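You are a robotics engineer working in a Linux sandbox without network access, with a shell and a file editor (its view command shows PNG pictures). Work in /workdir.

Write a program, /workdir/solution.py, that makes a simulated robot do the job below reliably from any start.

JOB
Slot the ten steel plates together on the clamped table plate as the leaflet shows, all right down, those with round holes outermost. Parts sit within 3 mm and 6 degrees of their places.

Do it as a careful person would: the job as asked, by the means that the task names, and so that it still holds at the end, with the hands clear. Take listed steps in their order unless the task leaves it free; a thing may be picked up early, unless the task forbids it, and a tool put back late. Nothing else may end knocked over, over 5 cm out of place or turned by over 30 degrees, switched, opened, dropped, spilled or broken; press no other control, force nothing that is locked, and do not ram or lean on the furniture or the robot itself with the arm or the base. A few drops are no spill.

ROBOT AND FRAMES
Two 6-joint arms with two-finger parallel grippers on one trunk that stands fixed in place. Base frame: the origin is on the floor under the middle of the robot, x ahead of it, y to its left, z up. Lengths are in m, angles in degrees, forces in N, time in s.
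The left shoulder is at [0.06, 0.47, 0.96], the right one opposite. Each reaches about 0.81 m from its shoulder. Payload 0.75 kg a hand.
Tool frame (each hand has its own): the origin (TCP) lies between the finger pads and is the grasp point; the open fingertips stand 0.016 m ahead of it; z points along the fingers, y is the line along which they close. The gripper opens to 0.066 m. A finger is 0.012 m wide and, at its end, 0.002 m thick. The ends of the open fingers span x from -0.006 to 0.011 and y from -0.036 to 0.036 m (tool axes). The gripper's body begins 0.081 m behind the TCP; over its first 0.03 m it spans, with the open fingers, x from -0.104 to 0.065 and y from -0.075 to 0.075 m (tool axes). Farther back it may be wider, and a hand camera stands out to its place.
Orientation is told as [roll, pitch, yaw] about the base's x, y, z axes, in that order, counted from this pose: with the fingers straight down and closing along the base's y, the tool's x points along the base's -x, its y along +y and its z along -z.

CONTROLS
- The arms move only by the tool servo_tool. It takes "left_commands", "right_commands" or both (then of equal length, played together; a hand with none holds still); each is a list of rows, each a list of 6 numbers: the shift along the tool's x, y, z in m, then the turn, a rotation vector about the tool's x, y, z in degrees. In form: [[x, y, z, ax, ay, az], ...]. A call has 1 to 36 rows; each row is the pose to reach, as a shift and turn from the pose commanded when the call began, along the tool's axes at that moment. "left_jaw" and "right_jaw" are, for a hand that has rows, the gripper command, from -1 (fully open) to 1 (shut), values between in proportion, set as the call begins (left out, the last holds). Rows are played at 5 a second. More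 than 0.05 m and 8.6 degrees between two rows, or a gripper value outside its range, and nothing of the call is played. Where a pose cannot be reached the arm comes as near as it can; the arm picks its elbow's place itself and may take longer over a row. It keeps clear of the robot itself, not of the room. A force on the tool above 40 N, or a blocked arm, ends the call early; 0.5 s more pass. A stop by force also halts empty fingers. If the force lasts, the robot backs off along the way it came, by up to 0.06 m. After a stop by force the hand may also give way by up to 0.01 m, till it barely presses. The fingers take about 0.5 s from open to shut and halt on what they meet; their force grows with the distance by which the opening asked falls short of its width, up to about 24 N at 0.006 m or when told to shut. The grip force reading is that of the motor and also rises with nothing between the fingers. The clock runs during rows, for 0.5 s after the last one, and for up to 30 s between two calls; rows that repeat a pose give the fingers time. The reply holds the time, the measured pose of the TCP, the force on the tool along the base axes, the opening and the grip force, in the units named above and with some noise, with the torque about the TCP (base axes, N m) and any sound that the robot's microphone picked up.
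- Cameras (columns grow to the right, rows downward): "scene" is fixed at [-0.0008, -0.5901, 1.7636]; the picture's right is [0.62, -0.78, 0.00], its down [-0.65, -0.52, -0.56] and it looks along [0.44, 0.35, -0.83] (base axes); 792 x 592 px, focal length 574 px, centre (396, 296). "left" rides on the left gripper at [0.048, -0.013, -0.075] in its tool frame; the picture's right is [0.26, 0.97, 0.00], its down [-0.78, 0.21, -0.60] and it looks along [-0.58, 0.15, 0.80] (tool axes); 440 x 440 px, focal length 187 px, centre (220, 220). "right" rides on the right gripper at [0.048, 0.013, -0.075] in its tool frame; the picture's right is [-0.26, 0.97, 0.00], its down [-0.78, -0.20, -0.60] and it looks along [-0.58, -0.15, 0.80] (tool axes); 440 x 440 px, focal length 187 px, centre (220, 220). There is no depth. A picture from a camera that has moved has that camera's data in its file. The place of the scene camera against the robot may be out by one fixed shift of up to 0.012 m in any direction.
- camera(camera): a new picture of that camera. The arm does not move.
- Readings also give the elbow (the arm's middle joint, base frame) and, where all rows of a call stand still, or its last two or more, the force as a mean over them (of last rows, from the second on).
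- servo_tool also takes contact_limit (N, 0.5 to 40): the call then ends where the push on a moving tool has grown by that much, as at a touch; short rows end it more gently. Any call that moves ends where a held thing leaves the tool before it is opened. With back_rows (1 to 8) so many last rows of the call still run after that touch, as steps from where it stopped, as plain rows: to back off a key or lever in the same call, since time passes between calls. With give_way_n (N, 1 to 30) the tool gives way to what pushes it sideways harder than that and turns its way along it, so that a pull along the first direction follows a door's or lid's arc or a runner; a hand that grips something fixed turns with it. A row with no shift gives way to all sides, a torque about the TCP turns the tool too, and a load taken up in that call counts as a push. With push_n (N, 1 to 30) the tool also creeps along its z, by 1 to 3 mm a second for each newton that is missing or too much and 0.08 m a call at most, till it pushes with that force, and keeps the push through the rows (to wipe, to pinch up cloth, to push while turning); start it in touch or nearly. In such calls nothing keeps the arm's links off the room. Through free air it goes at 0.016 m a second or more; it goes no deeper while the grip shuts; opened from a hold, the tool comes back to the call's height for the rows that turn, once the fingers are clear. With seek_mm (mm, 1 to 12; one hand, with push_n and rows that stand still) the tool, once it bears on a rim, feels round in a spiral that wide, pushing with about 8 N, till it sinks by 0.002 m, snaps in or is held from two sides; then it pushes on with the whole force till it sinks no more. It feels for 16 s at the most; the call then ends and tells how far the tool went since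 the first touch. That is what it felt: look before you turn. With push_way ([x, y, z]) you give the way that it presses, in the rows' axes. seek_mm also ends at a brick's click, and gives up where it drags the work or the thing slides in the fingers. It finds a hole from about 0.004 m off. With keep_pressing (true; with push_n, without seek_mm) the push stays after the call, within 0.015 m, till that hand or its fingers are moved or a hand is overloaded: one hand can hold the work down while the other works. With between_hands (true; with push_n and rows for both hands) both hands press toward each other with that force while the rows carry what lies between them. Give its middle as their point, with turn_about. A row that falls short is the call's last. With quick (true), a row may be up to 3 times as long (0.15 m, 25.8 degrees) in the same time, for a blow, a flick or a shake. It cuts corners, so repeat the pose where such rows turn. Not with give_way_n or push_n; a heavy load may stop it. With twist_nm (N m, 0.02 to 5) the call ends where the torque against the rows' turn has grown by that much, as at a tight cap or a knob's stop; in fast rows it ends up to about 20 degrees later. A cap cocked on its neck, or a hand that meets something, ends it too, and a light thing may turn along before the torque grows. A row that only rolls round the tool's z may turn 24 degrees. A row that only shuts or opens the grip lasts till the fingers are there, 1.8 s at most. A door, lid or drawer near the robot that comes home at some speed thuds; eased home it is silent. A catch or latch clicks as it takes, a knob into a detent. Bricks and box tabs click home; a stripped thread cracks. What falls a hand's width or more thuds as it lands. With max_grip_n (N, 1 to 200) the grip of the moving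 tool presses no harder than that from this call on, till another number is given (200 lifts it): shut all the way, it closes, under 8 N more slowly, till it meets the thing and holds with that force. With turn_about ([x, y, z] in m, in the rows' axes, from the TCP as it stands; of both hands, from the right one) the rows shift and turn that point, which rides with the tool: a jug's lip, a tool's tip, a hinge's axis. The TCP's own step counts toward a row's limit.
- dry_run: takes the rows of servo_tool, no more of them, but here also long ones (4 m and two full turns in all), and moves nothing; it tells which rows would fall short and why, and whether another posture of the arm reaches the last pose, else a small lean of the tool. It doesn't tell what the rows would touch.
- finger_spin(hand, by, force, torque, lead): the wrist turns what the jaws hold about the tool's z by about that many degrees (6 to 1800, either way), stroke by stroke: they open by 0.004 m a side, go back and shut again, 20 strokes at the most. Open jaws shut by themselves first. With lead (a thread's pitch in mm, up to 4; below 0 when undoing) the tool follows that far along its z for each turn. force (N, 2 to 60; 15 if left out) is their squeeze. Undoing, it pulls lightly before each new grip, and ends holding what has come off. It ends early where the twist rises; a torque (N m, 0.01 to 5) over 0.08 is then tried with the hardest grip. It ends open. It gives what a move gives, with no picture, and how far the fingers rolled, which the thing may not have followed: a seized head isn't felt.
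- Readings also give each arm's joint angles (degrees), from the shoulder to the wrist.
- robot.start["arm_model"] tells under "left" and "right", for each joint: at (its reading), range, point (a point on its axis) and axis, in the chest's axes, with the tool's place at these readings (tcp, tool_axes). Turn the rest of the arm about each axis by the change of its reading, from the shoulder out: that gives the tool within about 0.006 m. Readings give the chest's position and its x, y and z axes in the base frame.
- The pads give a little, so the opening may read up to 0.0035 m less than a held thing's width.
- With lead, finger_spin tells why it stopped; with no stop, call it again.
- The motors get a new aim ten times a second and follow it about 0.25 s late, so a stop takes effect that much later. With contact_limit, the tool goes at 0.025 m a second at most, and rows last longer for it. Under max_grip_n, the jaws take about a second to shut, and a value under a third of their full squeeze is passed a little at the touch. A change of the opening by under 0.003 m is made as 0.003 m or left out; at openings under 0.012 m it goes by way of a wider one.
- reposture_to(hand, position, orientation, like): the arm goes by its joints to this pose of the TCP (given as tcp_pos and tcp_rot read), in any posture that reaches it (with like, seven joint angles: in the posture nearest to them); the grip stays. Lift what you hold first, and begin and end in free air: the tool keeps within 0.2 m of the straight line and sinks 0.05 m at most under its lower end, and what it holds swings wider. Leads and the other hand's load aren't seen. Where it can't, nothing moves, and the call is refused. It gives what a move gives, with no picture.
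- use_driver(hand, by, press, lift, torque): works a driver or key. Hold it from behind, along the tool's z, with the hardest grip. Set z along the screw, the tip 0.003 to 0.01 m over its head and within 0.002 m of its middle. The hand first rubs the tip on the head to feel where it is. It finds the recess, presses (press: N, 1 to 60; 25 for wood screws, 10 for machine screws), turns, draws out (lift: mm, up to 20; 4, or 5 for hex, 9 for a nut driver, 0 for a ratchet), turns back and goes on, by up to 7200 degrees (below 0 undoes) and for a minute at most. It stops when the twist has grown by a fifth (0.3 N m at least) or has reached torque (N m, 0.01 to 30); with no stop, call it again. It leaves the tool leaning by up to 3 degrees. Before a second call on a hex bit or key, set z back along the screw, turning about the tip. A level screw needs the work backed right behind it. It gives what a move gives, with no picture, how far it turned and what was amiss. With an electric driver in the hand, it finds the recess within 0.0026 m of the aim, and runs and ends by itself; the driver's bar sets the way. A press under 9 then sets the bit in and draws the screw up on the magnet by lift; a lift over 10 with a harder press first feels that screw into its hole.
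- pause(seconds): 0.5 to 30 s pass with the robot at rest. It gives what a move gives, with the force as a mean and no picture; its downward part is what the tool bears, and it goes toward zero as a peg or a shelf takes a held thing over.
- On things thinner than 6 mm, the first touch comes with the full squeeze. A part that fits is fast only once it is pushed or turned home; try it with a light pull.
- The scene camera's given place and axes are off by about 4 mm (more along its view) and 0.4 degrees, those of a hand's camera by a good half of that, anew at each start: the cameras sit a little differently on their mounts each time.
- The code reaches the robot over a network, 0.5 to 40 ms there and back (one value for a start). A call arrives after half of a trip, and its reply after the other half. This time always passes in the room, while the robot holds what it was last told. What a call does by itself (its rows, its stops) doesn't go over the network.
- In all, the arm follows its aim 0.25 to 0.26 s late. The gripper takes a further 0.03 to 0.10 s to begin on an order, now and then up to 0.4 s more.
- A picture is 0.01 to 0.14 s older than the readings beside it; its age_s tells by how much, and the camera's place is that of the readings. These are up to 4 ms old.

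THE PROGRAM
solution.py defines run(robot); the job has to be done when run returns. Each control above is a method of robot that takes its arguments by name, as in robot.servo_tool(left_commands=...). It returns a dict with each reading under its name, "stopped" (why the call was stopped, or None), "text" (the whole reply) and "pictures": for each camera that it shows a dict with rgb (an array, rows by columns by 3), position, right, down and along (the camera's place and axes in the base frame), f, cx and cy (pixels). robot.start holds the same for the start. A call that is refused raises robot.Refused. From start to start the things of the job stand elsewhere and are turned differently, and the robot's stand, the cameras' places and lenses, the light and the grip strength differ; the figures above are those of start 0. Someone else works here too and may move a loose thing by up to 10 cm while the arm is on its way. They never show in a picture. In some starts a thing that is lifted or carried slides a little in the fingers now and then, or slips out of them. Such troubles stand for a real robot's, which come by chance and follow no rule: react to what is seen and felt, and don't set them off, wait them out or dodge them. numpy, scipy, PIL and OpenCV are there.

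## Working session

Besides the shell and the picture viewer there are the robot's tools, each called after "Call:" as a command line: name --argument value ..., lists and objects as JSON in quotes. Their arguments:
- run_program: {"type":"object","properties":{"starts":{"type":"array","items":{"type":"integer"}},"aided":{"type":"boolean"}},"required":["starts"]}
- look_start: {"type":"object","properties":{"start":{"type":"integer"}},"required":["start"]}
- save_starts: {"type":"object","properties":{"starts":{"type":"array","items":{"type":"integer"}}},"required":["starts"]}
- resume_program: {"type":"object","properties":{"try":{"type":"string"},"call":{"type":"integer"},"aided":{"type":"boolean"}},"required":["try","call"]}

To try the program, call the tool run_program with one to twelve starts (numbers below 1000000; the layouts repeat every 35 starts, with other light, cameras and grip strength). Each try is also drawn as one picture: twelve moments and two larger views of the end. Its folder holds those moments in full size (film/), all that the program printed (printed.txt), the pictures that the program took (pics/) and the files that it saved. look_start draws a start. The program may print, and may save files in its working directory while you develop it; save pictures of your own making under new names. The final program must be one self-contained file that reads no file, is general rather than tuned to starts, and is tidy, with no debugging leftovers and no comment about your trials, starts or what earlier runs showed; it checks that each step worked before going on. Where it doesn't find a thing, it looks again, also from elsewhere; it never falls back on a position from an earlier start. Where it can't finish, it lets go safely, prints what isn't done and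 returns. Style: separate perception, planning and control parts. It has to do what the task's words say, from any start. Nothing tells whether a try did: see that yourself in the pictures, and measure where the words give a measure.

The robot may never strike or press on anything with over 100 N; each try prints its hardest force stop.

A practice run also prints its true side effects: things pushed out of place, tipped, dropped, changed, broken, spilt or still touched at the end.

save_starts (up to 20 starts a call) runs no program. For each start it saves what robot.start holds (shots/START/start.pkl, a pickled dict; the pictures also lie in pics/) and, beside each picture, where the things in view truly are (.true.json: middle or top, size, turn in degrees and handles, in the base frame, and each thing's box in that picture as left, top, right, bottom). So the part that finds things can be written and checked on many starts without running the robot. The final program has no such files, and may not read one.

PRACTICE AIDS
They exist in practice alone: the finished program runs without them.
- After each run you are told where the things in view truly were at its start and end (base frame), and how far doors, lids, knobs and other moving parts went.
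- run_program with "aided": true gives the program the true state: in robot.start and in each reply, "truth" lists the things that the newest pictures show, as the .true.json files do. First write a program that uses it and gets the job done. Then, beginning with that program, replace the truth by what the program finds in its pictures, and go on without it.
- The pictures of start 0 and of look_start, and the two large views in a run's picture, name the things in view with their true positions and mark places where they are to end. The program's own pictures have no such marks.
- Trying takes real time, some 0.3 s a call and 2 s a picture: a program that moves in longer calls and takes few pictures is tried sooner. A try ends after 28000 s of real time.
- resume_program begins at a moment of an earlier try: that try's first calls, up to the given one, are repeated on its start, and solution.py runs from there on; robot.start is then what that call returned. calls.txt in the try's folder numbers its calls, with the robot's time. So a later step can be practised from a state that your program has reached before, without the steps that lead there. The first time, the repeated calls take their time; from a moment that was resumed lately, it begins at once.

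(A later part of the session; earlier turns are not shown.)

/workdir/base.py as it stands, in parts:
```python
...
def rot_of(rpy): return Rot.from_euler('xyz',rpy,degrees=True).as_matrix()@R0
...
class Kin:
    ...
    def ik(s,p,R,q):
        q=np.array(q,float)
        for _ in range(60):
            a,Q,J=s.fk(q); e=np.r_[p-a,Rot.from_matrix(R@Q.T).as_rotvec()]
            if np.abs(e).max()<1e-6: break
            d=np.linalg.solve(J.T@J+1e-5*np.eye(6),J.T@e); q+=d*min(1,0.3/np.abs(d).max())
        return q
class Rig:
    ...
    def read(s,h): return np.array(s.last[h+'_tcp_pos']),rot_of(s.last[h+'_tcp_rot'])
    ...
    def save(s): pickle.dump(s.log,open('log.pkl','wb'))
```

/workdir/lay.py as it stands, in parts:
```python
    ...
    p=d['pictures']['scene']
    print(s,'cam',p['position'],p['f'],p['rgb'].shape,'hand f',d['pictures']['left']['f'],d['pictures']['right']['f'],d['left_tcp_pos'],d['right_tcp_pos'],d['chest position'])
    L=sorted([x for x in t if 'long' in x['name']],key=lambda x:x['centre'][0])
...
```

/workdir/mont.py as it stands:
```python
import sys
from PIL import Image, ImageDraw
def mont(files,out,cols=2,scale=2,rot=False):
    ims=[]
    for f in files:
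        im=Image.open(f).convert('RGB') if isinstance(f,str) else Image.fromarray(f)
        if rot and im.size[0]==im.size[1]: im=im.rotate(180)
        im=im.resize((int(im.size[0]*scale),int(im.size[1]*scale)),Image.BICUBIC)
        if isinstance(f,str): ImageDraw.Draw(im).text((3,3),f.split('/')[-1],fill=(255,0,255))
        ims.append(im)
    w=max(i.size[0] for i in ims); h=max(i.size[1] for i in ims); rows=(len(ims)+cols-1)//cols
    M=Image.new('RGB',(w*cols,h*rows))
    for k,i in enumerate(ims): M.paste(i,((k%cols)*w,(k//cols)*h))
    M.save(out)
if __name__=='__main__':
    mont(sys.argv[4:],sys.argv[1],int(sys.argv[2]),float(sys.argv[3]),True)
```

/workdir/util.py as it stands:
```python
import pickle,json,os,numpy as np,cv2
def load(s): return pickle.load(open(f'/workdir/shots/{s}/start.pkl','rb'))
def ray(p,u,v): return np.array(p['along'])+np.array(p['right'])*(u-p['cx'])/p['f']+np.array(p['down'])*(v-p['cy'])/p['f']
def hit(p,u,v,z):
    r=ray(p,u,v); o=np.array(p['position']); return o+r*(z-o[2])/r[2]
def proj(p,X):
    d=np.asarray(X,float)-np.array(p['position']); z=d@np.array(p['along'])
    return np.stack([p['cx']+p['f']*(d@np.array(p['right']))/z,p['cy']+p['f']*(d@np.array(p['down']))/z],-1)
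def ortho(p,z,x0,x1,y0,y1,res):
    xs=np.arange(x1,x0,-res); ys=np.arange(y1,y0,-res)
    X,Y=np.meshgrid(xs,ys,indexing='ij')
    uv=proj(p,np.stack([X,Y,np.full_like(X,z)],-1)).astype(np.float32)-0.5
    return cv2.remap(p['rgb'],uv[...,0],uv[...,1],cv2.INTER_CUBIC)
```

Call:
run_program --starts '[2,3,4]' --aided true

```text
start 2: the program ran to its end; ended at 217 s after 111 calls; force stops 0; side effects: none; picture: runs/006_start2/film.png
truly, at the start (base frame, m): long holed plate middle [0.606, 0.31, 0.77], turned -90.0 degrees; long plain rib middle [0.502, 0.31, 0.77], turned -90.0 degrees; long plain rib middle [0.658, 0.31, 0.77], turned -90.0 degrees; long holed plate middle [0.554, 0.31, 0.77], turned -90.0 degrees; short holed plate middle [0.58, -0.277, 0.773], turned 0.0 degrees; short plain rib middle [0.58, -0.185, 0.773], turned 0.0 degrees; short plain rib middle [0.58, -0.231, 0.773], turned 0.0 degrees; short plain rib middle [0.58, -0.323, 0.773], turned 0.0 degrees; short plain rib middle [0.58, -0.415, 0.773], turned 0.0 degrees; short holed plate middle [0.58, -0.369, 0.773], turned 0.0 degrees
truly, at the end (base frame, m): long holed plate middle [0.606, 0.31, 0.77], turned -90.0 degrees; long plain rib middle [0.502, 0.31, 0.77], turned -90.0 degrees; long plain rib middle [0.658, 0.31, 0.77], turned -90.0 degrees; long holed plate middle [0.554, 0.31, 0.77], turned -90.0 degrees; short holed plate middle [0.58, -0.277, 0.773], turned 0.0 degrees; short plain rib middle [0.58, -0.185, 0.773], turned 0.0 degrees; short plain rib middle [0.58, -0.231, 0.773], turned 0.0 degrees; short plain rib middle [0.58, -0.323, 0.773], turned 0.0 degrees; short plain rib middle [0.58, -0.415, 0.773], turned 0.0 degrees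; short holed plate middle [0.58, -0.369, 0.773], turned 0.0 degrees
jaw r 191.5 c [ 0.5  -0.45  1.1 ] e [  3.6   0.1 -13.3] [-0.3  1.9  0.1] dq [-0.02  1.68 -0.07  0.19  0.28 -0.4 ] q [  4.3 -14.2 118.4 -11.9  18.2  13.2] F [8.8, 0.5, 2.7] w 0.0499 
jaw r 193.5 c [ 0.5  -0.45  1.1 ] e [  3.5   0.4 -13.3] [-0.1  1.9  0. ] dq [-0.01  1.67 -0.05  0.4   0.27 -0.34] q [  4.3 -14.3 118.4 -11.7  18.2  13.3] F [7.2, 0.7, -0.1] w 0.0331 
jaw r 195.4 c [ 0.5  -0.45  1.1 ] e [  3.2   0.1 -13.2] [ 0.   1.9 -0.1] dq [-0.02  1.6  -0.01  0.22  0.31 -0.06] q [  4.3 -14.3 118.4 -11.9  18.3  13.6] F [6.9, 1.1, -0.8] w 0.02 
jaw r 197.3 c [ 0.5  -0.45  1.1 ] e [  2.7  -0.7 -13.8] [-0.2  2.1 -0.2] dq [-0.02  1.58  0.01 -0.35  0.56  0.37] q [  4.3 -14.3 118.5 -12.4  18.5  14. ] F [5.6, -0.7, -0.8] w 0.0099 
jaw r 199.3 c [ 0.5  -0.45  1.1 ] e [  3.3  -1.3 -12.8] [-0.2  1.8 -0.4] dq [-0.02  1.58 -0.01 -1.08  0.33  1.17] q [  4.3 -14.3 118.4 -13.2  18.3  14.8] F [8.5, 0.4, 2.8] w 0.0 
jaw r 201.4 c [ 0.5  -0.45  1.1 ] e [  3.    0.7 -13. ] [ 0.1  1.9 -0. ] dq [ 0.03  1.56 -0.01  0.41  0.34 -0.22] q [  4.3 -14.4 118.4 -11.7  18.3  13.4] F [9.0, 0.1, 2.2] w 0.0661 
goto r 203.3 c [ 0.35 -0.4   1.  ] e [-2.2 -2.8 -4.9] [-0.4  0.4 -0.2] dq [-0.23  0.01  0.95 -0.3  -0.48  0.04] q [ 13.3 -10.1 113.8  -0.3  76.8  13.6] F [-8.1, -2.7, -3.8] w 0.0661 
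goto r 205.4 c [ 0.38 -0.13  1.  ] e [-2.6 -4.3 -7.2] [-1.2  1.2  0.2] dq [-0.26  0.26  0.51 -1.03  0.65  0.75] q [ 30.1   7.4 107.3  55.9  52.7 -90.3] F [-7.8, -5.5, -0.8] w 0.0661 
goto l 206.8 c [0.38 0.12 0.95] e [-1.4  3.8 -6.6] [ 0.7  0.6 -0. ] dq [-0.17  0.17  1.02 -0.03 -0.27 -0.17] q [47.4 25.  77.3 -0.  78.7 47.3] F [-8.2, 8.5, -2.7] w 0.0661 
 l 208.9 c [0.38 0.12 0.95] e [-1.5  2.9 -6.7] [ 0.7  0.6 -0. ] dq [-0.09  0.29  0.84 -0.03 -0.21 -0.09] q [47.5 25.1 77.1 -0.  78.7 47.4] F [-6.2, 6.8, -2.6] w 0.0058 
goto l 210.8 c [0.38 0.12 0.95] e [-1.3  2.6 -6.5] [0.8 0.7 0.5] dq [-0.09  0.45  0.54 -0.02  0.07  0.42] q [ 47.5  25.2  76.9  -0.1  79.  -42. ] F [-5.2, 6.3, -2.3] w 0.0058 
 l 212.5 c [0.38 0.12 0.95] e [-1.3  2.6 -6.5] [0.8 0.7 0.1] dq [-0.09  0.45  0.54 -0.02  0.07  0.02] q [ 47.5  25.2  76.9  -0.1  79.  -42.4] F [-6.0, 6.1, -2.0] w 0.0058 
goto l 215.6 c [0.38 0.12 0.95] e [-2.1  1.8 -6.8] [ 0.8  1.  -0.3] dq [-0.04  0.62  0.33  0.19  0.31 -0.37] q [ 47.5  25.4  76.7   0.2  79.2 137.1] F [-3.9, 4.7, -0.4] w 0.0058 
 l 217.3 c [0.38 0.12 0.95] e [-2.1  1.8 -6.8] [ 0.8  1.  -0.2] dq [-0.04  0.62  0.33  0.2   0.31 -0.27] q [ 47.5  25.4  76.7   0.2  79.2 137.2] F [-3.6, 3.9, 0.0] w 0.0058

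start 3: the program ran to its end; ended at 218 s after 111 calls; force stops 0; side effects: none; picture: runs/006_start3/film.png
truly, at the start (base frame, m): long holed plate middle [0.606, 0.31, 0.77], turned -90.0 degrees; long plain rib middle [0.502, 0.31, 0.77], turned -90.0 degrees; long plain rib middle [0.658, 0.31, 0.77], turned -90.0 degrees; long holed plate middle [0.554, 0.31, 0.77], turned -90.0 degrees; short holed plate middle [0.58, -0.277, 0.773], turned 0.0 degrees; short plain rib middle [0.58, -0.185, 0.773], turned 0.0 degrees; short plain rib middle [0.58, -0.231, 0.773], turned 0.0 degrees; short plain rib middle [0.58, -0.323, 0.773], turned 0.0 degrees; short plain rib middle [0.58, -0.415, 0.773], turned 0.0 degrees; short holed plate middle [0.58, -0.369, 0.773], turned 0.0 degrees; red tray middle [0.48, 0.67, 0.752], turned -90.0 degrees; burnt insulator middle [0.43, 0.93, 0.746], turned -90.0 degrees
truly, at the end (base frame, m): long holed plate middle [0.606, 0.31, 0.77], turned -90.0 degrees; long plain rib middle [0.502, 0.31, 0.77], turned -90.0 degrees; long plain rib middle [0.658, 0.31, 0.77], turned -90.0 degrees; long holed plate middle [0.554, 0.31, 0.77], turned -90.0 degrees; short holed plate middle [0.58, -0.277, 0.773], turned 0.0 degrees; short plain rib middle [0.58, -0.185, 0.773], turned 0.0 degrees; short plain rib middle [0.58, -0.231, 0.773], turned 0.0 degrees; short plain rib middle [0.58, -0.323, 0.773], turned 0.0 degrees; short plain rib middle [0.58, -0.415, 0.773], turned 0.0 degrees; short holed plate middle [0.58, -0.369, 0.773], turned 0.0 degrees
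.5, 2.7] w 0.066 
jaw r 191.7 c [ 0.5  -0.45  1.1 ] e [  3.1   0.  -14.4] [-0.2  1.9 -0. ] dq [ 0.    1.64  0.19 -0.18  0.09  0.14] q [  4.3 -14.3 118.7 -12.4  18.1  13.9] F [9.3, 0.3, 3.0] w 0.0499 
jaw r 193.7 c [ 0.5  -0.45  1.1 ] e [  3.1   0.  -14.4] [-0.2  1.8 -0. ] dq [ 0.01  1.62  0.27 -0.31 -0.06  0.26] q [  4.3 -14.4 118.7 -12.5  17.9  14. ] F [7.7, 0.3, 2.0] w 0.0329 
jaw r 195.7 c [ 0.5  -0.45  1.1 ] e [  3.1   0.  -14.4] [-0.2  1.8 -0. ] dq [ 0.01  1.62  0.27 -0.31 -0.06  0.26] q [  4.3 -14.4 118.7 -12.5  17.9  14. ] F [7.7, 1.0, 1.8] w 0.0201 
jaw r 197.4 c [ 0.5  -0.45  1.1 ] e [  3.1   0.  -14.4] [-0.2  1.8 -0. ] dq [ 0.01  1.62  0.27 -0.31 -0.06  0.26] q [  4.3 -14.4 118.7 -12.5  17.9  14. ] F [8.4, 0.3, 1.9] w 0.0099 
jaw r 199.2 c [ 0.5  -0.45  1.1 ] e [  3.1   0.  -14.4] [-0.2  1.8 -0. ] dq [ 0.01  1.62  0.27 -0.31 -0.06  0.26] q [  4.3 -14.4 118.7 -12.5  17.9  14. ] F [8.7, 1.5, 2.1] w 0.0 
jaw r 202.2 c [ 0.5  -0.45  1.1 ] e [  3.4   0.2 -13.4] [0.  1.6 0. ] dq [-0.06  1.59  0.22  0.22 -0.22 -0.12] q [  4.3 -14.4 118.7 -12.   17.8  13.6] F [0.5, 0.1, 0.7] w 0.0657 
goto r 204.1 c [ 0.35 -0.4   1.  ] e [-2.2 -2.5 -4.1] [-0.4  0.2 -0.1] dq [-0.14 -0.14  0.95 -0.35 -0.52  0.04] q [ 13.5 -10.3 113.8  -0.3  76.8  13.6] F [-6.3, -2.1, -3.3] w 0.0657 
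goto r 206.2 c [ 0.38 -0.13  1.  ] e [-2.5 -3.7 -6.1] [-0.8  0.8 -0.1] dq [-0.18  0.    0.83 -0.47  0.1   0.28] q [ 30.2   7.1 107.6  56.4  52.2 -90.7] F [-4.5, -3.2, 1.6] w 0.0657 
goto l 207.6 c [0.38 0.12 0.95] e [-1.4  3.7 -5.4] [ 0.4  0.4 -0. ] dq [-0.19 -0.12  1.24  0.02 -0.56 -0.19] q [47.4 24.6 77.6  0.1 78.4 47.3] F [-7.3, 8.4, -2.5] w 0.066 
 l 209.7 c [0.38 0.12 0.95] e [-0.6  2.3 -5.6] [0.7 0.6 0.1] dq [-0.12  0.46  0.36 -0.03  0.1  -0.02] q [47.4 25.2 76.7  0.  79.  47.5] F [-7.9, 9.7, -2.4] w 0.005 
goto l 211.7 c [0.38 0.12 0.95] e [-0.3  2.4 -5.6] [0.7 0.6 0.5] dq [-0.16  0.48  0.32 -0.02  0.12  0.35] q [ 47.4  25.2  76.7  -0.1  79.  -42.1] F [-0.3, 2.2, 1.4] w 0.005 
 l 213.4 c [0.38 0.12 0.95] e [-0.3  2.4 -5.6] [0.7 0.6 0.4] dq [-0.16  0.48  0.32 -0.03  0.12  0.25] q [ 47.4  25.2  76.7  -0.1  79.  -42.2] F [-0.8, 0.2, 0.9] w 0.005 
goto l 216.5 c [0.38 0.12 0.95] e [-0.6  2.3 -5.6] [ 0.8  0.6 -0.2] dq [-0.09  0.51  0.28 -0.1   0.21 -0.27] q [ 47.5  25.2  76.7  -0.1  79.1 137.2] F [-0.2, 1.9, 1.1] w 0.005 
 l 218.2 c [0.38 0.12 0.95] e [-0.6  2.3 -5.6] [ 0.8  0.6 -0.1] dq [-0.09  0.51  0.28 -0.1   0.21 -0.17] q [ 47.5  25.2  76.7  -0.1  79.1 137.3] F [-1.2, 1.8, 1.7] w 0.005

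start 4: the program ran to its end; ended at 215 s after 111 calls; force stops 0; side effects: none; picture: runs/006_start4/film.png
truly, at the start (base frame, m): long holed plate middle [0.606, 0.31, 0.77], turned -90.0 degrees; long plain rib middle [0.502, 0.31, 0.77], turned -90.0 degrees; long plain rib middle [0.658, 0.31, 0.77], turned -90.0 degrees; long holed plate middle [0.554, 0.31, 0.77], turned -90.0 degrees; short holed plate middle [0.58, -0.277, 0.773], turned 0.0 degrees; short plain rib middle [0.58, -0.185, 0.773], turned 0.0 degrees; short plain rib middle [0.58, -0.231, 0.773], turned 0.0 degrees; short plain rib middle [0.58, -0.323, 0.773], turned 0.0 degrees; short plain rib middle [0.58, -0.415, 0.773], turned 0.0 degrees; short holed plate middle [0.58, -0.369, 0.773], turned 0.0 degrees
truly, at the end (base frame, m): long holed plate middle [0.606, 0.31, 0.77], turned -90.0 degrees; long plain rib middle [0.502, 0.31, 0.77], turned -90.0 degrees; long plain rib middle [0.658, 0.31, 0.77], turned -90.0 degrees; long holed plate middle [0.554, 0.31, 0.77], turned -90.0 degrees; short holed plate middle [0.58, -0.277, 0.773], turned 0.0 degrees; short plain rib middle [0.58, -0.185, 0.773], turned 0.0 degrees; short plain rib middle [0.58, -0.231, 0.773], turned 0.0 degrees; short plain rib middle [0.58, -0.323, 0.773], turned 0.0 degrees; short plain rib middle [0.58, -0.415, 0.773], turned 0.0 degrees; short holed plate middle [0.58, -0.369, 0.773], turned 0.0 degrees; table top leaflet middle [0.789, -0.043, 0.873], turned -93.0 degrees
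59 
jaw r 189.8 c [ 0.5  -0.45  1.1 ] e [  3.2   0.2 -12.9] [-0.3  1.8  0.1] dq [-0.    1.57  0.02  0.13  0.21 -0.28] q [  4.3 -14.3 118.4 -11.9  18.2  13.3] F [7.6, 0.6, 2.0] w 0.0499 
jaw r 191.7 c [ 0.5  -0.45  1.1 ] e [  3.    0.4 -13.3] [-0.2  1.6  0.2] dq [-0.03  1.51  0.27  0.23 -0.2  -0.38] q [  4.2 -14.4 118.7 -11.8  17.8  13.2] F [8.0, 1.5, 2.7] w 0.033 
jaw r 193.7 c [ 0.5  -0.45  1.1 ] e [  1.9   0.4 -14.8] [-0.1  2.1  0.1] dq [-0.04  1.47  0.31  0.74  0.28 -0.77] q [  4.2 -14.4 118.7 -11.3  18.3  12.8] F [3.4, 0.4, -2.8] w 0.02 
jaw r 195.6 c [ 0.5  -0.45  1.1 ] e [  1.9   0.4 -14.7] [-0.1  2.1  0.1] dq [-0.06  1.47  0.3   0.83  0.29 -0.81] q [  4.2 -14.4 118.7 -11.2  18.3  12.8] F [5.0, 0.7, 0.5] w 0.0099 
jaw r 197.3 c [ 0.5  -0.45  1.1 ] e [  1.9   0.4 -14.7] [-0.1  2.1  0.1] dq [-0.06  1.47  0.3   0.83  0.29 -0.81] q [  4.2 -14.4 118.7 -11.2  18.3  12.8] F [5.4, 1.2, 1.0] w 0.0 
jaw r 199.4 c [ 0.5  -0.45  1.1 ] e [  2.    0.5 -14.5] [-0.1  2.1  0.1] dq [-0.04  1.48  0.25  0.8   0.33 -0.78] q [  4.2 -14.4 118.6 -11.2  18.3  12.8] F [4.5, 1.2, 1.0] w 0.0659 
goto r 201.2 c [ 0.35 -0.4   1.  ] e [-2.4 -1.7 -4. ] [ 0.   0.5 -0.3] dq [-0.29 -0.02  0.81  0.12 -0.3  -0.02] q [ 13.3 -10.1 113.7   0.1  77.   13.5] F [-7.0, -0.9, -4.1] w 0.0659 
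goto r 203.3 c [ 0.38 -0.13  1.  ] e [-2.3 -4.  -6.8] [-1.   1.  -0.1] dq [-0.22  0.14  0.69 -0.73  0.28  0.55] q [ 30.1   7.3 107.4  56.1  52.4 -90.5] F [-6.9, -4.3, -1.2] w 0.0659 
goto l 204.7 c [0.38 0.12 0.95] e [-0.9  3.8 -5.5] [ 0.7  0.5 -0. ] dq [-0.19  0.14  0.85 -0.11 -0.14 -0.17] q [47.4 24.9 77.1 -0.1 78.8 47.3] F [-7.0, 9.4, -3.5] w 0.0659 
 l 206.8 c [0.38 0.12 0.95] e [-1.6  2.7 -5.8] [ 0.7  0.5 -0. ] dq [-0.03  0.22  0.78 -0.11 -0.15 -0.02] q [47.5 25.  77.  -0.1 78.8 47.5] F [-4.8, 6.9, -1.5] w 0.0042 
goto l 208.7 c [0.38 0.12 0.95] e [-1.5  2.5 -5.8] [0.8 0.6 0.3] dq [-0.03  0.36  0.55 -0.09  0.08  0.29] q [ 47.5  25.2  76.8  -0.1  79.  -42.2] F [-4.5, 4.6, -0.6] w 0.0042 
 l 210.4 c [0.38 0.12 0.95] e [-1.4  2.6 -5.8] [0.8 0.5 0.2] dq [-0.02  0.32  0.63 -0.17 -0.01  0.22] q [ 47.5  25.1  76.9  -0.2  78.9 -42.3] F [-4.7, 5.2, -0.6] w 0.0042 
goto l 213.5 c [0.38 0.12 0.95] e [-2.1  2.1 -5.7] [ 0.7  0.7 -0.6] dq [ 0.    0.33  0.58  0.03  0.08 -0.6 ] q [ 47.5  25.1  76.8   0.1  79.  136.9] F [-3.4, 3.2, 0.3] w 0.0042 
 l 215.2 c [0.38 0.12 0.95] e [-1.8  2.4 -5.7] [ 0.8  0.6 -0.2] dq [ 0.01  0.33  0.58 -0.1   0.08 -0.17] q [ 47.6  25.1  76.8  -0.1  79.  137.3] F [-4.6, 5.5, -1.1] w 0.0042
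```

```bash
cd /workdir; ls runs; cat > an3.py <<'E'
import pickle,numpy as np
exec(open('base.py').read())
from util import load
for s in (2,3,4):
    log=pickle.load(open(f'runs/006_start{s}/log.pkl','rb')); st=load(s)
    for h in ('left','right'):
        k=Kin(st['arm_model'][h],np.array(st['chest position']))
        D=[]
        for tag,hh,r in log:
            if tag=='hys' and hh==h and 'cmd' in r:
                qm=k.ik(np.array(r[h+'_tcp_pos']),rot_of(r[h+'_tcp_rot']),np.radians(np.array(r[h+'_joint angles'])[[0,1,3,4,5,6]]))
                qc=k.ik(*r['cmd'],qm); D.append(np.degrees([qm,qm-qc]))
        D=np.array(D).reshape(6,4,2,6)
        for d in D:
            dq=d[:,1]
            up=np.array([dq[2,0],dq[2,1],dq[2,2],dq[2,3],dq[2,4],dq[2,5]]); dn=dq[3]
            if s==2 or h=='left': print(s,h[0],d[:,0].mean(0).round(0),'mid',((up+dn)/2).round(2),'half',((dn-up)/2).round(2),'sh',dq[:2,1].round(2),'el',dq[:2,2].round(2))
E
python3 an3.py | sed 's/  */ /g'
P=runs/006_start2/pics; ls $P | grep png | tr '\n' ' '
```

```text
002_start1
004_start2
005_start2
006_start2
006_start3
006_start4
2 l [ 14. -6. 120. -0. 67. 14.] mid [-0.03 0.79 0.35 0.02 0.03 -0.1 ] half [ 0.16 0.85 0.28 0.06 0.31 -0.01] sh [-0.06 1.41] el [0.91 0.08]
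2 l [ 3. 24. 94. 38. 67. -103.] mid [-0.04 1.17 0.4 -0.29 0. 0.25] half [0.12 1.12 0.36 0.2 0.34 0.12] sh [0.23 2.45] el [ 1. -0.25]
2 l [ 3. 50. 51. 35. 81. -93.] mid [-0.04 1.89 0.2 -0.25 0.16 0.25] half [ 0.14 1.27 -0.1 0.1 0.31 0.17] sh [0.29 2.99] el [ 1.23 -0.28]
2 l [ 31. 51. 52. 38. 62. -72.] mid [-0.04 1.76 0.86 -0.04 0.04 -0.36] half [ 0.18 1.08 0.39 0.22 -0.06 -0.08] sh [0.6 3.12] el [ 0.73 -0.44]
2 l [ 45. 47. 58. -30. 55. 58.] mid [-0.01 1.62 0.82 0.12 0.15 0. ] half [ 0.18 1.18 0.24 -0.08 0.03 0.17] sh [0.34 2.81] el [1.02 0.08]
2 l [ 41. 24. 90. 41. 48. -72.] mid [ 0.03 1.21 0.67 -0.08 -0. -0.05] half [0.11 1.14 0.24 0.13 0.35 0.08] sh [0.31 2.41] el [ 0.86 -0.08]
2 r [ 14. -6. 120. -0. 67. 14.] mid [-0.02 0.74 0.42 0.03 0.27 0.05] half [ 0.09 0.74 0.46 0.08 0.18 -0.04] sh [-0.02 1.52] el [0.77 0. ]
2 r [ 3. 24. 94. 38. 67. -103.] mid [ 0.12 1.25 0.48 -0.41 -0.06 0.13] half [ 0.24 0.95 0.29 0.22 -0.01 0.21] sh [0.1 2.37] el [ 0.94 -0.08]
2 r [ 3. 50. 52. 35. 81. -93.] mid [-0.02 1.62 0.77 -0.25 0.02 0.03] half [0.13 1.14 0.46 0.25 0.15 0.14] sh [-0.04 3.24] el [ 1.31 -0.2 ]
2 r [ 31. 51. 52. 38. 62. -72.] mid [ 0.01 1.56 1.01 -0.24 -0.16 -0.09] half [0.13 1.22 0.18 0.19 0.17 0.2 ] sh [0.45 3.04] el [0.77 0.11]
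2 r [ 45. 47. 57. -30. 55. 58.] mid [-0.02 1.76 0.56 0.19 0.22 -0.14] half [0.12 1.28 0.02 0.04 0.04 0.04] sh [0.49 3.04] el [ 0.88 -0.26]
2 r [ 41. 24. 90. 41. 48. -72.] mid [-0.01 1.38 0.55 -0.44 -0.11 0.07] half [0.22 0.95 0.34 0.01 0.05 0.19] sh [0.27 2.47] el [0.73 0.02]
3 l [ 14. -6. 120. 0. 67. 14.] mid [ 0.03 0.87 0.45 0.06 -0.05 0.09] half [ 0.03 0.78 0.3 0.12 0.25 -0.11] sh [-0.15 1.63] el [ 0.77 -0.02]
3 l [ 3. 24. 94. 38. 67. -103.] mid [-0.03 1.28 0.49 -0.27 -0. -0.11] half [0.04 1.27 0.15 0.24 0.23 0.06] sh [0.17 2.61] el [ 0.71 -0.19]
3 l [ 3. 50. 51. 35. 81. -93.] mid [-0.02 1.89 0.34 -0.26 0.17 0.08] half [0.07 1.31 0.15 0.25 0.03 0.13] sh [0.4 3.24] el [ 0.58 -0.24]
3 l [ 31. 51. 52. 38. 62. -72.] mid [ 0.01 1.76 0.36 -0.41 0.2 0.13] half [ 0.18 1.37 -0.11 0.13 0.06 0.05] sh [0.64 3.35] el [ 0.26 -0.21]
3 l [ 45. 47. 58. -30. 55. 58.] mid [ 0.03 1.54 0.84 -0.04 -0.19 0.25] half [ 0.13 1.35 0.12 0.23 0.21 -0.18] sh [0.53 3.08] el [ 1.02 -0.04]
3 l [ 41. 24. 90. 41. 48. -72.] mid [ 0. 1.38 0.56 -0.18 -0.03 -0.11] half [ 0.13 1.25 0.06 -0.05 0.38 0.16] sh [0.14 2.62] el [ 0.97 -0.11]
4 l [ 14. -6. 120. 0. 68. 13.] mid [-0.08 0.82 0.38 -0.03 0.03 -0.18] half [ 0.07 0.8 0.31 0.21 0.24 -0.01] sh [-0.08 1.67] el [ 0.78 -0.09]
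4 l [ 3. 24. 94. 38. 67. -103.] mid [ 0.01 1.24 0.55 -0.27 -0.18 0.03] half [0.12 1.12 0.34 0.17 0.28 0.02] sh [-0.01 2.48] el [ 1.07 -0.27]
4 l [ 3. 50. 51. 35. 81. -93.] mid [-0.05 1.55 0.84 -0.14 -0.38 -0.15] half [0.2 1.26 0.39 0.07 0.18 0.16] sh [0.36 3.05] el [0.77 0.27]
4 l [ 31. 51. 52. 38. 62. -72.] mid [-0.01 1.67 0.57 -0.31 -0.08 0.05] half [ 0.12 1.32 -0.12 0.26 0.19 -0.05] sh [0.02 3.21] el [ 1.33 -0.27]
4 l [ 45. 47. 58. -30. 55. 57.] mid [-0.04 1.71 0.66 0.12 -0.05 -0.21] half [ 0.17 1.38 -0. 0.32 0.43 -0.02] sh [0.54 3.02] el [1.15 0.01]
4 l [ 41. 24. 90. 41. 48. -72.] mid [ 0.02 1.36 0.67 -0.17 0.07 -0.11] half [ 0.17 1.07 0.21 -0.06 0.09 0.17] sh [0.34 2.65] el [ 0.7 -0.21]
000_left.png 000_right.png 000_scene.png 026_left.png 029_left.png 093_left.png 095_left.png 097_left.png 099_left.png 101_left.png 104_left.png 106_left.png 110_right.png 113_right.png 115_right.png 117_right.png 119_right.png 121_right.png 123_right.png 129_right.png 130_scene.png 133_right.png 134_scene.png 137_right.png 138_scene.png 
```

```bash
cd /workdir; P=runs/006_start2/pics; python3 - <<'E'
from mont import *
import numpy as np
P='runs/006_start2/pics/'
def g(f): return (255*(np.array(Image.open(P+f).convert('RGB'))/255.)**0.55).astype(np.uint8)
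mont([g(f) for f in ['093_left.png','097_left.png','101_left.png','129_right.png','133_right.png','137_right.png']],'v/a.png',3,1.5,True)
E
```

```text
(no output)
```

View /workdir/v/a.png

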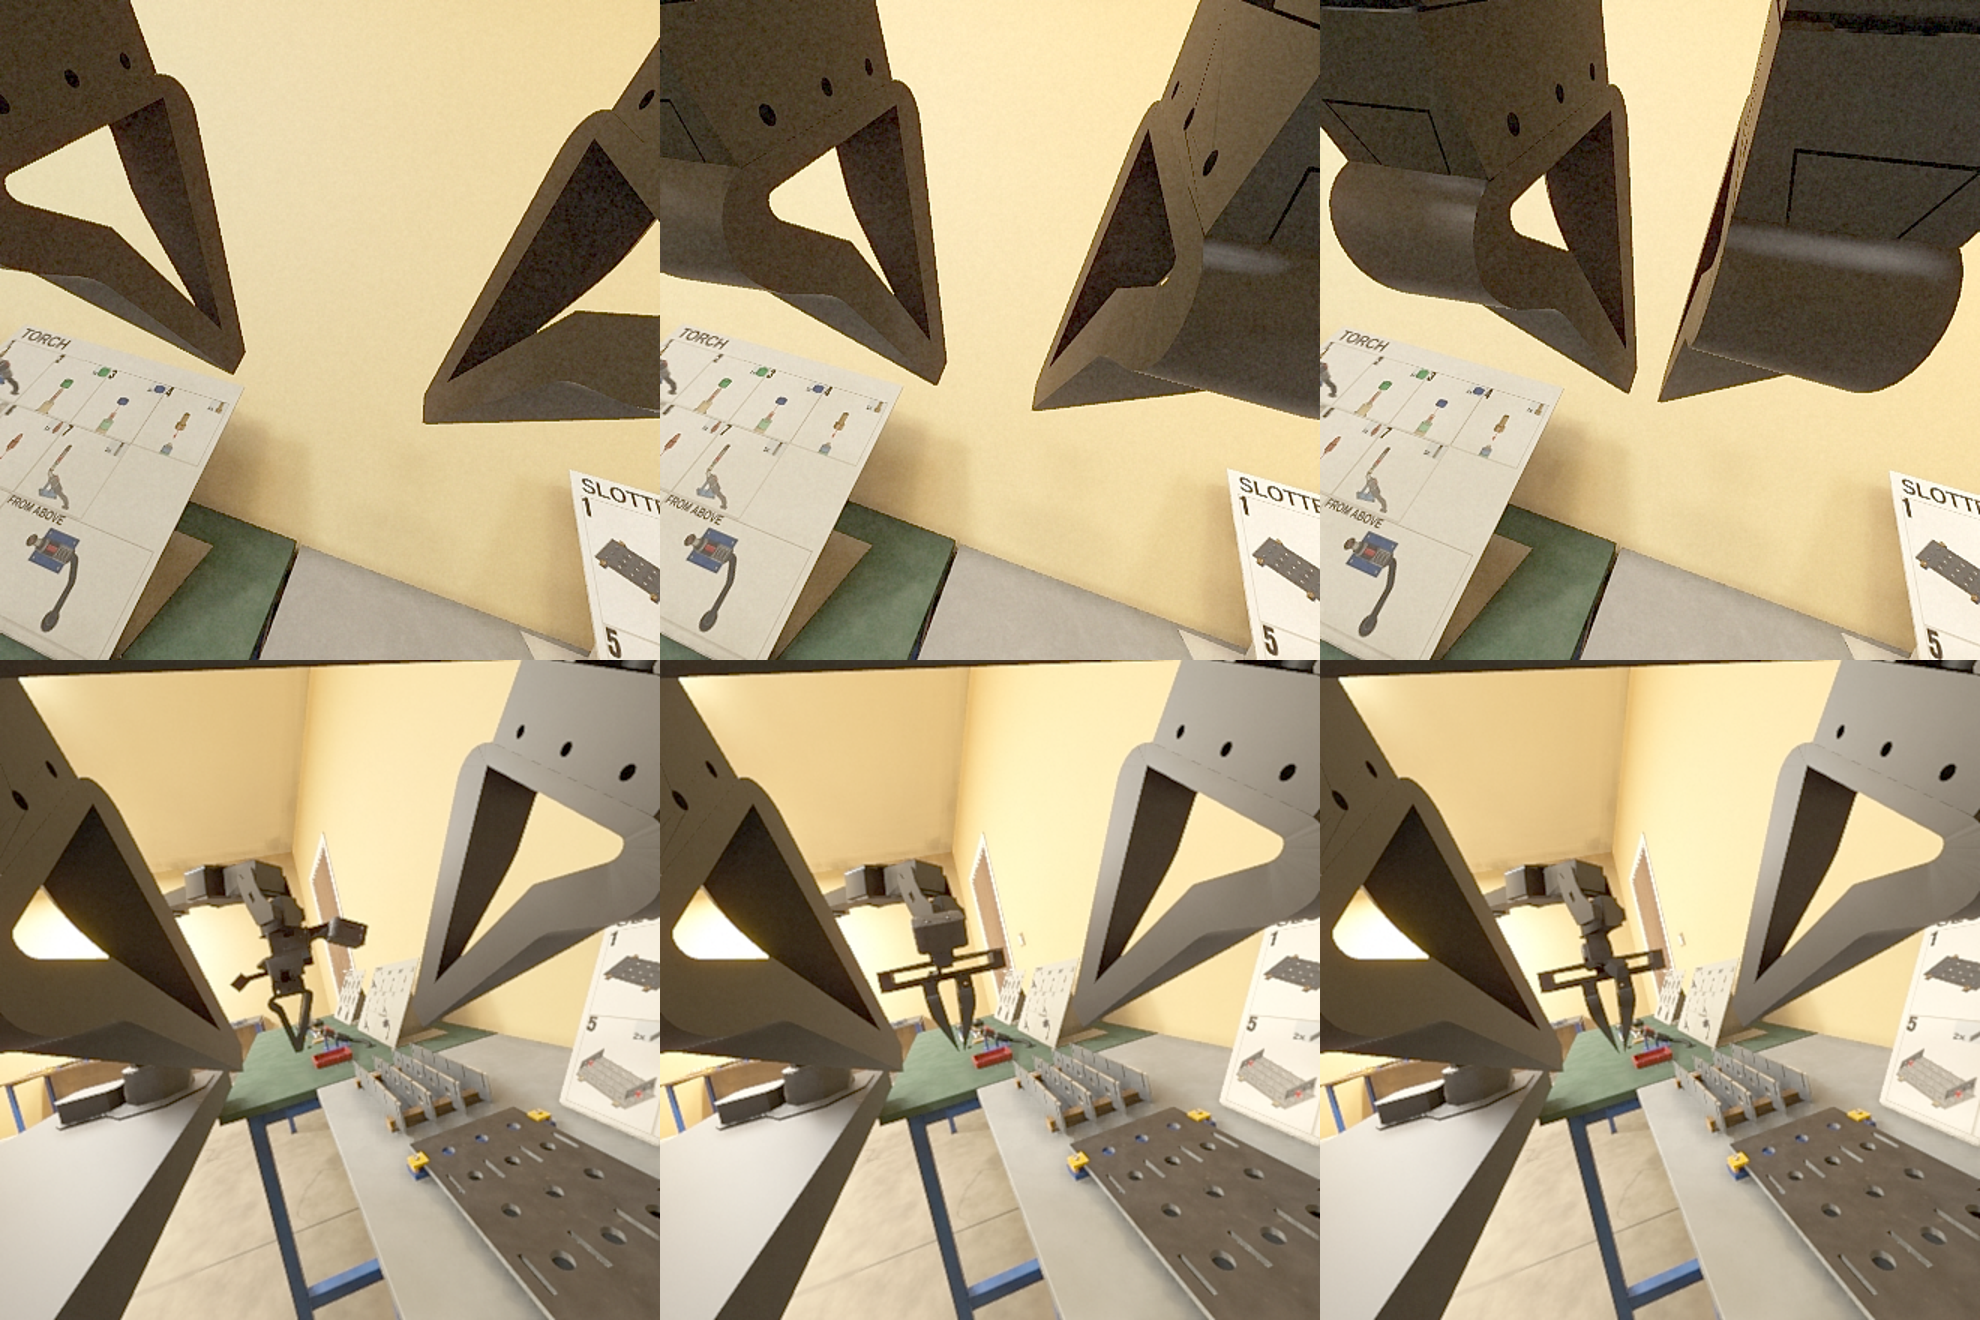

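```bash
cd /workdir; cat > an4.py <<'E'
import pickle,numpy as np,cv2
exec(open('base.py').read())
from util import *
from PIL import Image
log=pickle.load(open('runs/006_start2/log.pkl','rb'))
out=[]
def grid(im,res,u0,v0):
    im=(255*(im/255.)**0.6).astype(np.uint8).copy()
    for k in range(-30,31,2):
        u=int((k*0.01-u0)/res); v=int((k*0.01-v0)/res)
        c=(255,0,0) if k==0 else (0,160,255)
        if 0<=u<im.shape[1]: cv2.line(im,(u,0),(u,im.shape[0]),c,1); cv2.putText(im,str(k*10),(u+2,12),0,0.4,(0,0,255))
        if 0<=v<im.shape[0]: cv2.line(im,(0,v),(im.shape[1],v),c,1); cv2.putText(im,str(k*10),(2,v-2),0,0.4,(0,0,255))
    return im
B=[r for t,c,r in log if t=='body' and c=='right']
for r,ax in ((B[0],0),(B[2],1)):
    p=r['pictures']['right']; st=r['state']; P=np.array(st['left_tcp_pos']); R=rot_of(st['left_tcp_rot'])
    res=0.0004; us=np.arange(-0.14,0.12,res); vs=np.arange(-0.22,0.05,res); U,V=np.meshgrid(us,vs)
    X=P+U[...,None]*R[:,ax]+V[...,None]*R[:,2]
    uv=proj(p,X).astype(np.float32)-0.5
    out.append(grid(cv2.remap(p['rgb'],uv[...,0],uv[...,1],cv2.INTER_CUBIC),res,us[0],vs[0]))
# carve a finger (coordinates: x, d = distance outward from its inner face, z)
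res=0.001; xs=np.arange(-0.04,0.05,res); ds=np.arange(0,0.04,res); zs=np.arange(-0.08,0.025,res)
X,D,Z=np.meshgrid(xs,ds,zs,indexing='ij'); occ=np.ones(X.shape,bool)
for t,c,r in log:
    if t=='jaw' and 'pictures' in r:
        p=r['pictures'][c]; st=r['state']; P=np.array(st[c+'_tcp_pos']); R=rot_of(st[c+'_tcp_rot']); w=st[c+'_width']
        g=cv2.GaussianBlur(p['rgb'],(3,3),0).max(2); m=cv2.dilate((g<120).astype(np.uint8),np.ones((5,5),np.uint8))>0
        if w>0.06: print(c,R.T@(p['position']-P),R.T@p['right'],R.T@p['down'],R.T@p['along'])
        for sg in (1,-1):
            W=P+np.stack([X,sg*(w/2+D),Z],-1)@R.T
            uv=proj(p,W); dep=(W-p['position'])@p['along']
            ins=(dep>0.005)&(uv>=0).all(-1)&(uv<440).all(-1); ij=np.clip(uv,0,439).astype(int)
            occ&=~ins|m[ij[...,1],ij[...,0]]
for k in range(0,len(zs),6):
    o=occ[:,:,k]
    if o.any(): print('z %.3f x %.3f..%.3f d %.3f..%.3f'%(zs[k],xs[o.any(1)].min(),xs[o.any(1)].max(),ds[o.any(0)].min(),ds[o.any(0)].max()))
Image.fromarray(np.hstack(out)).save('v/a.png')
E
python3 an4.py
```

```text
left [ 0.04798688 -0.01357566 -0.07555667] [0.25619159 0.96653683 0.0003958 ] [-0.77482467  0.20562791 -0.59777254] [-0.57792406  0.15287835  0.80160879]
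left [ 0.04748112 -0.01341598 -0.07553314] [0.25680026 0.96643254 0.0008164 ] [-0.77510814  0.2064697  -0.59707206] [-0.57734337  0.15274168  0.80205157]
right [ 0.0475722   0.0122937  -0.07476818] [-0.25515063  0.96686678 -0.00012833] [-0.77549626 -0.20471534 -0.59713673] [-0.57743953 -0.15222139  0.80219991]
right [ 0.04781753  0.0121756  -0.07471933] [-0.25488918  0.96693589 -0.00135209] [-0.77504676 -0.2050277  -0.59779317] [-0.5783359  -0.151378    0.80170534]
z -0.080 x -0.040..0.049 d 0.000..0.039
z -0.074 x -0.040..0.049 d 0.000..0.039
z -0.068 x -0.040..0.049 d 0.003..0.039
z -0.062 x -0.040..0.049 d 0.008..0.039
z -0.056 x -0.040..0.049 d 0.008..0.039
z -0.050 x -0.040..0.049 d 0.007..0.039
z -0.044 x -0.040..0.049 d 0.006..0.039
z -0.038 x -0.040..0.024 d 0.006..0.039
z -0.032 x -0.040..0.022 d 0.005..0.039
z -0.026 x -0.040..0.020 d 0.005..0.039
z -0.020 x -0.040..0.018 d 0.004..0.039
z -0.014 x -0.040..0.017 d 0.004..0.039
z -0.008 x -0.040..0.015 d 0.003..0.039
z -0.002 x -0.040..0.013 d 0.003..0.039
z 0.004 x -0.040..0.011 d 0.002..0.039
z 0.010 x -0.040..0.009 d 0.001..0.039
z 0.016 x -0.040..0.006 d 0.001..0.039
z 0.022 x -0.040..0.003 d 0.003..0.039
```

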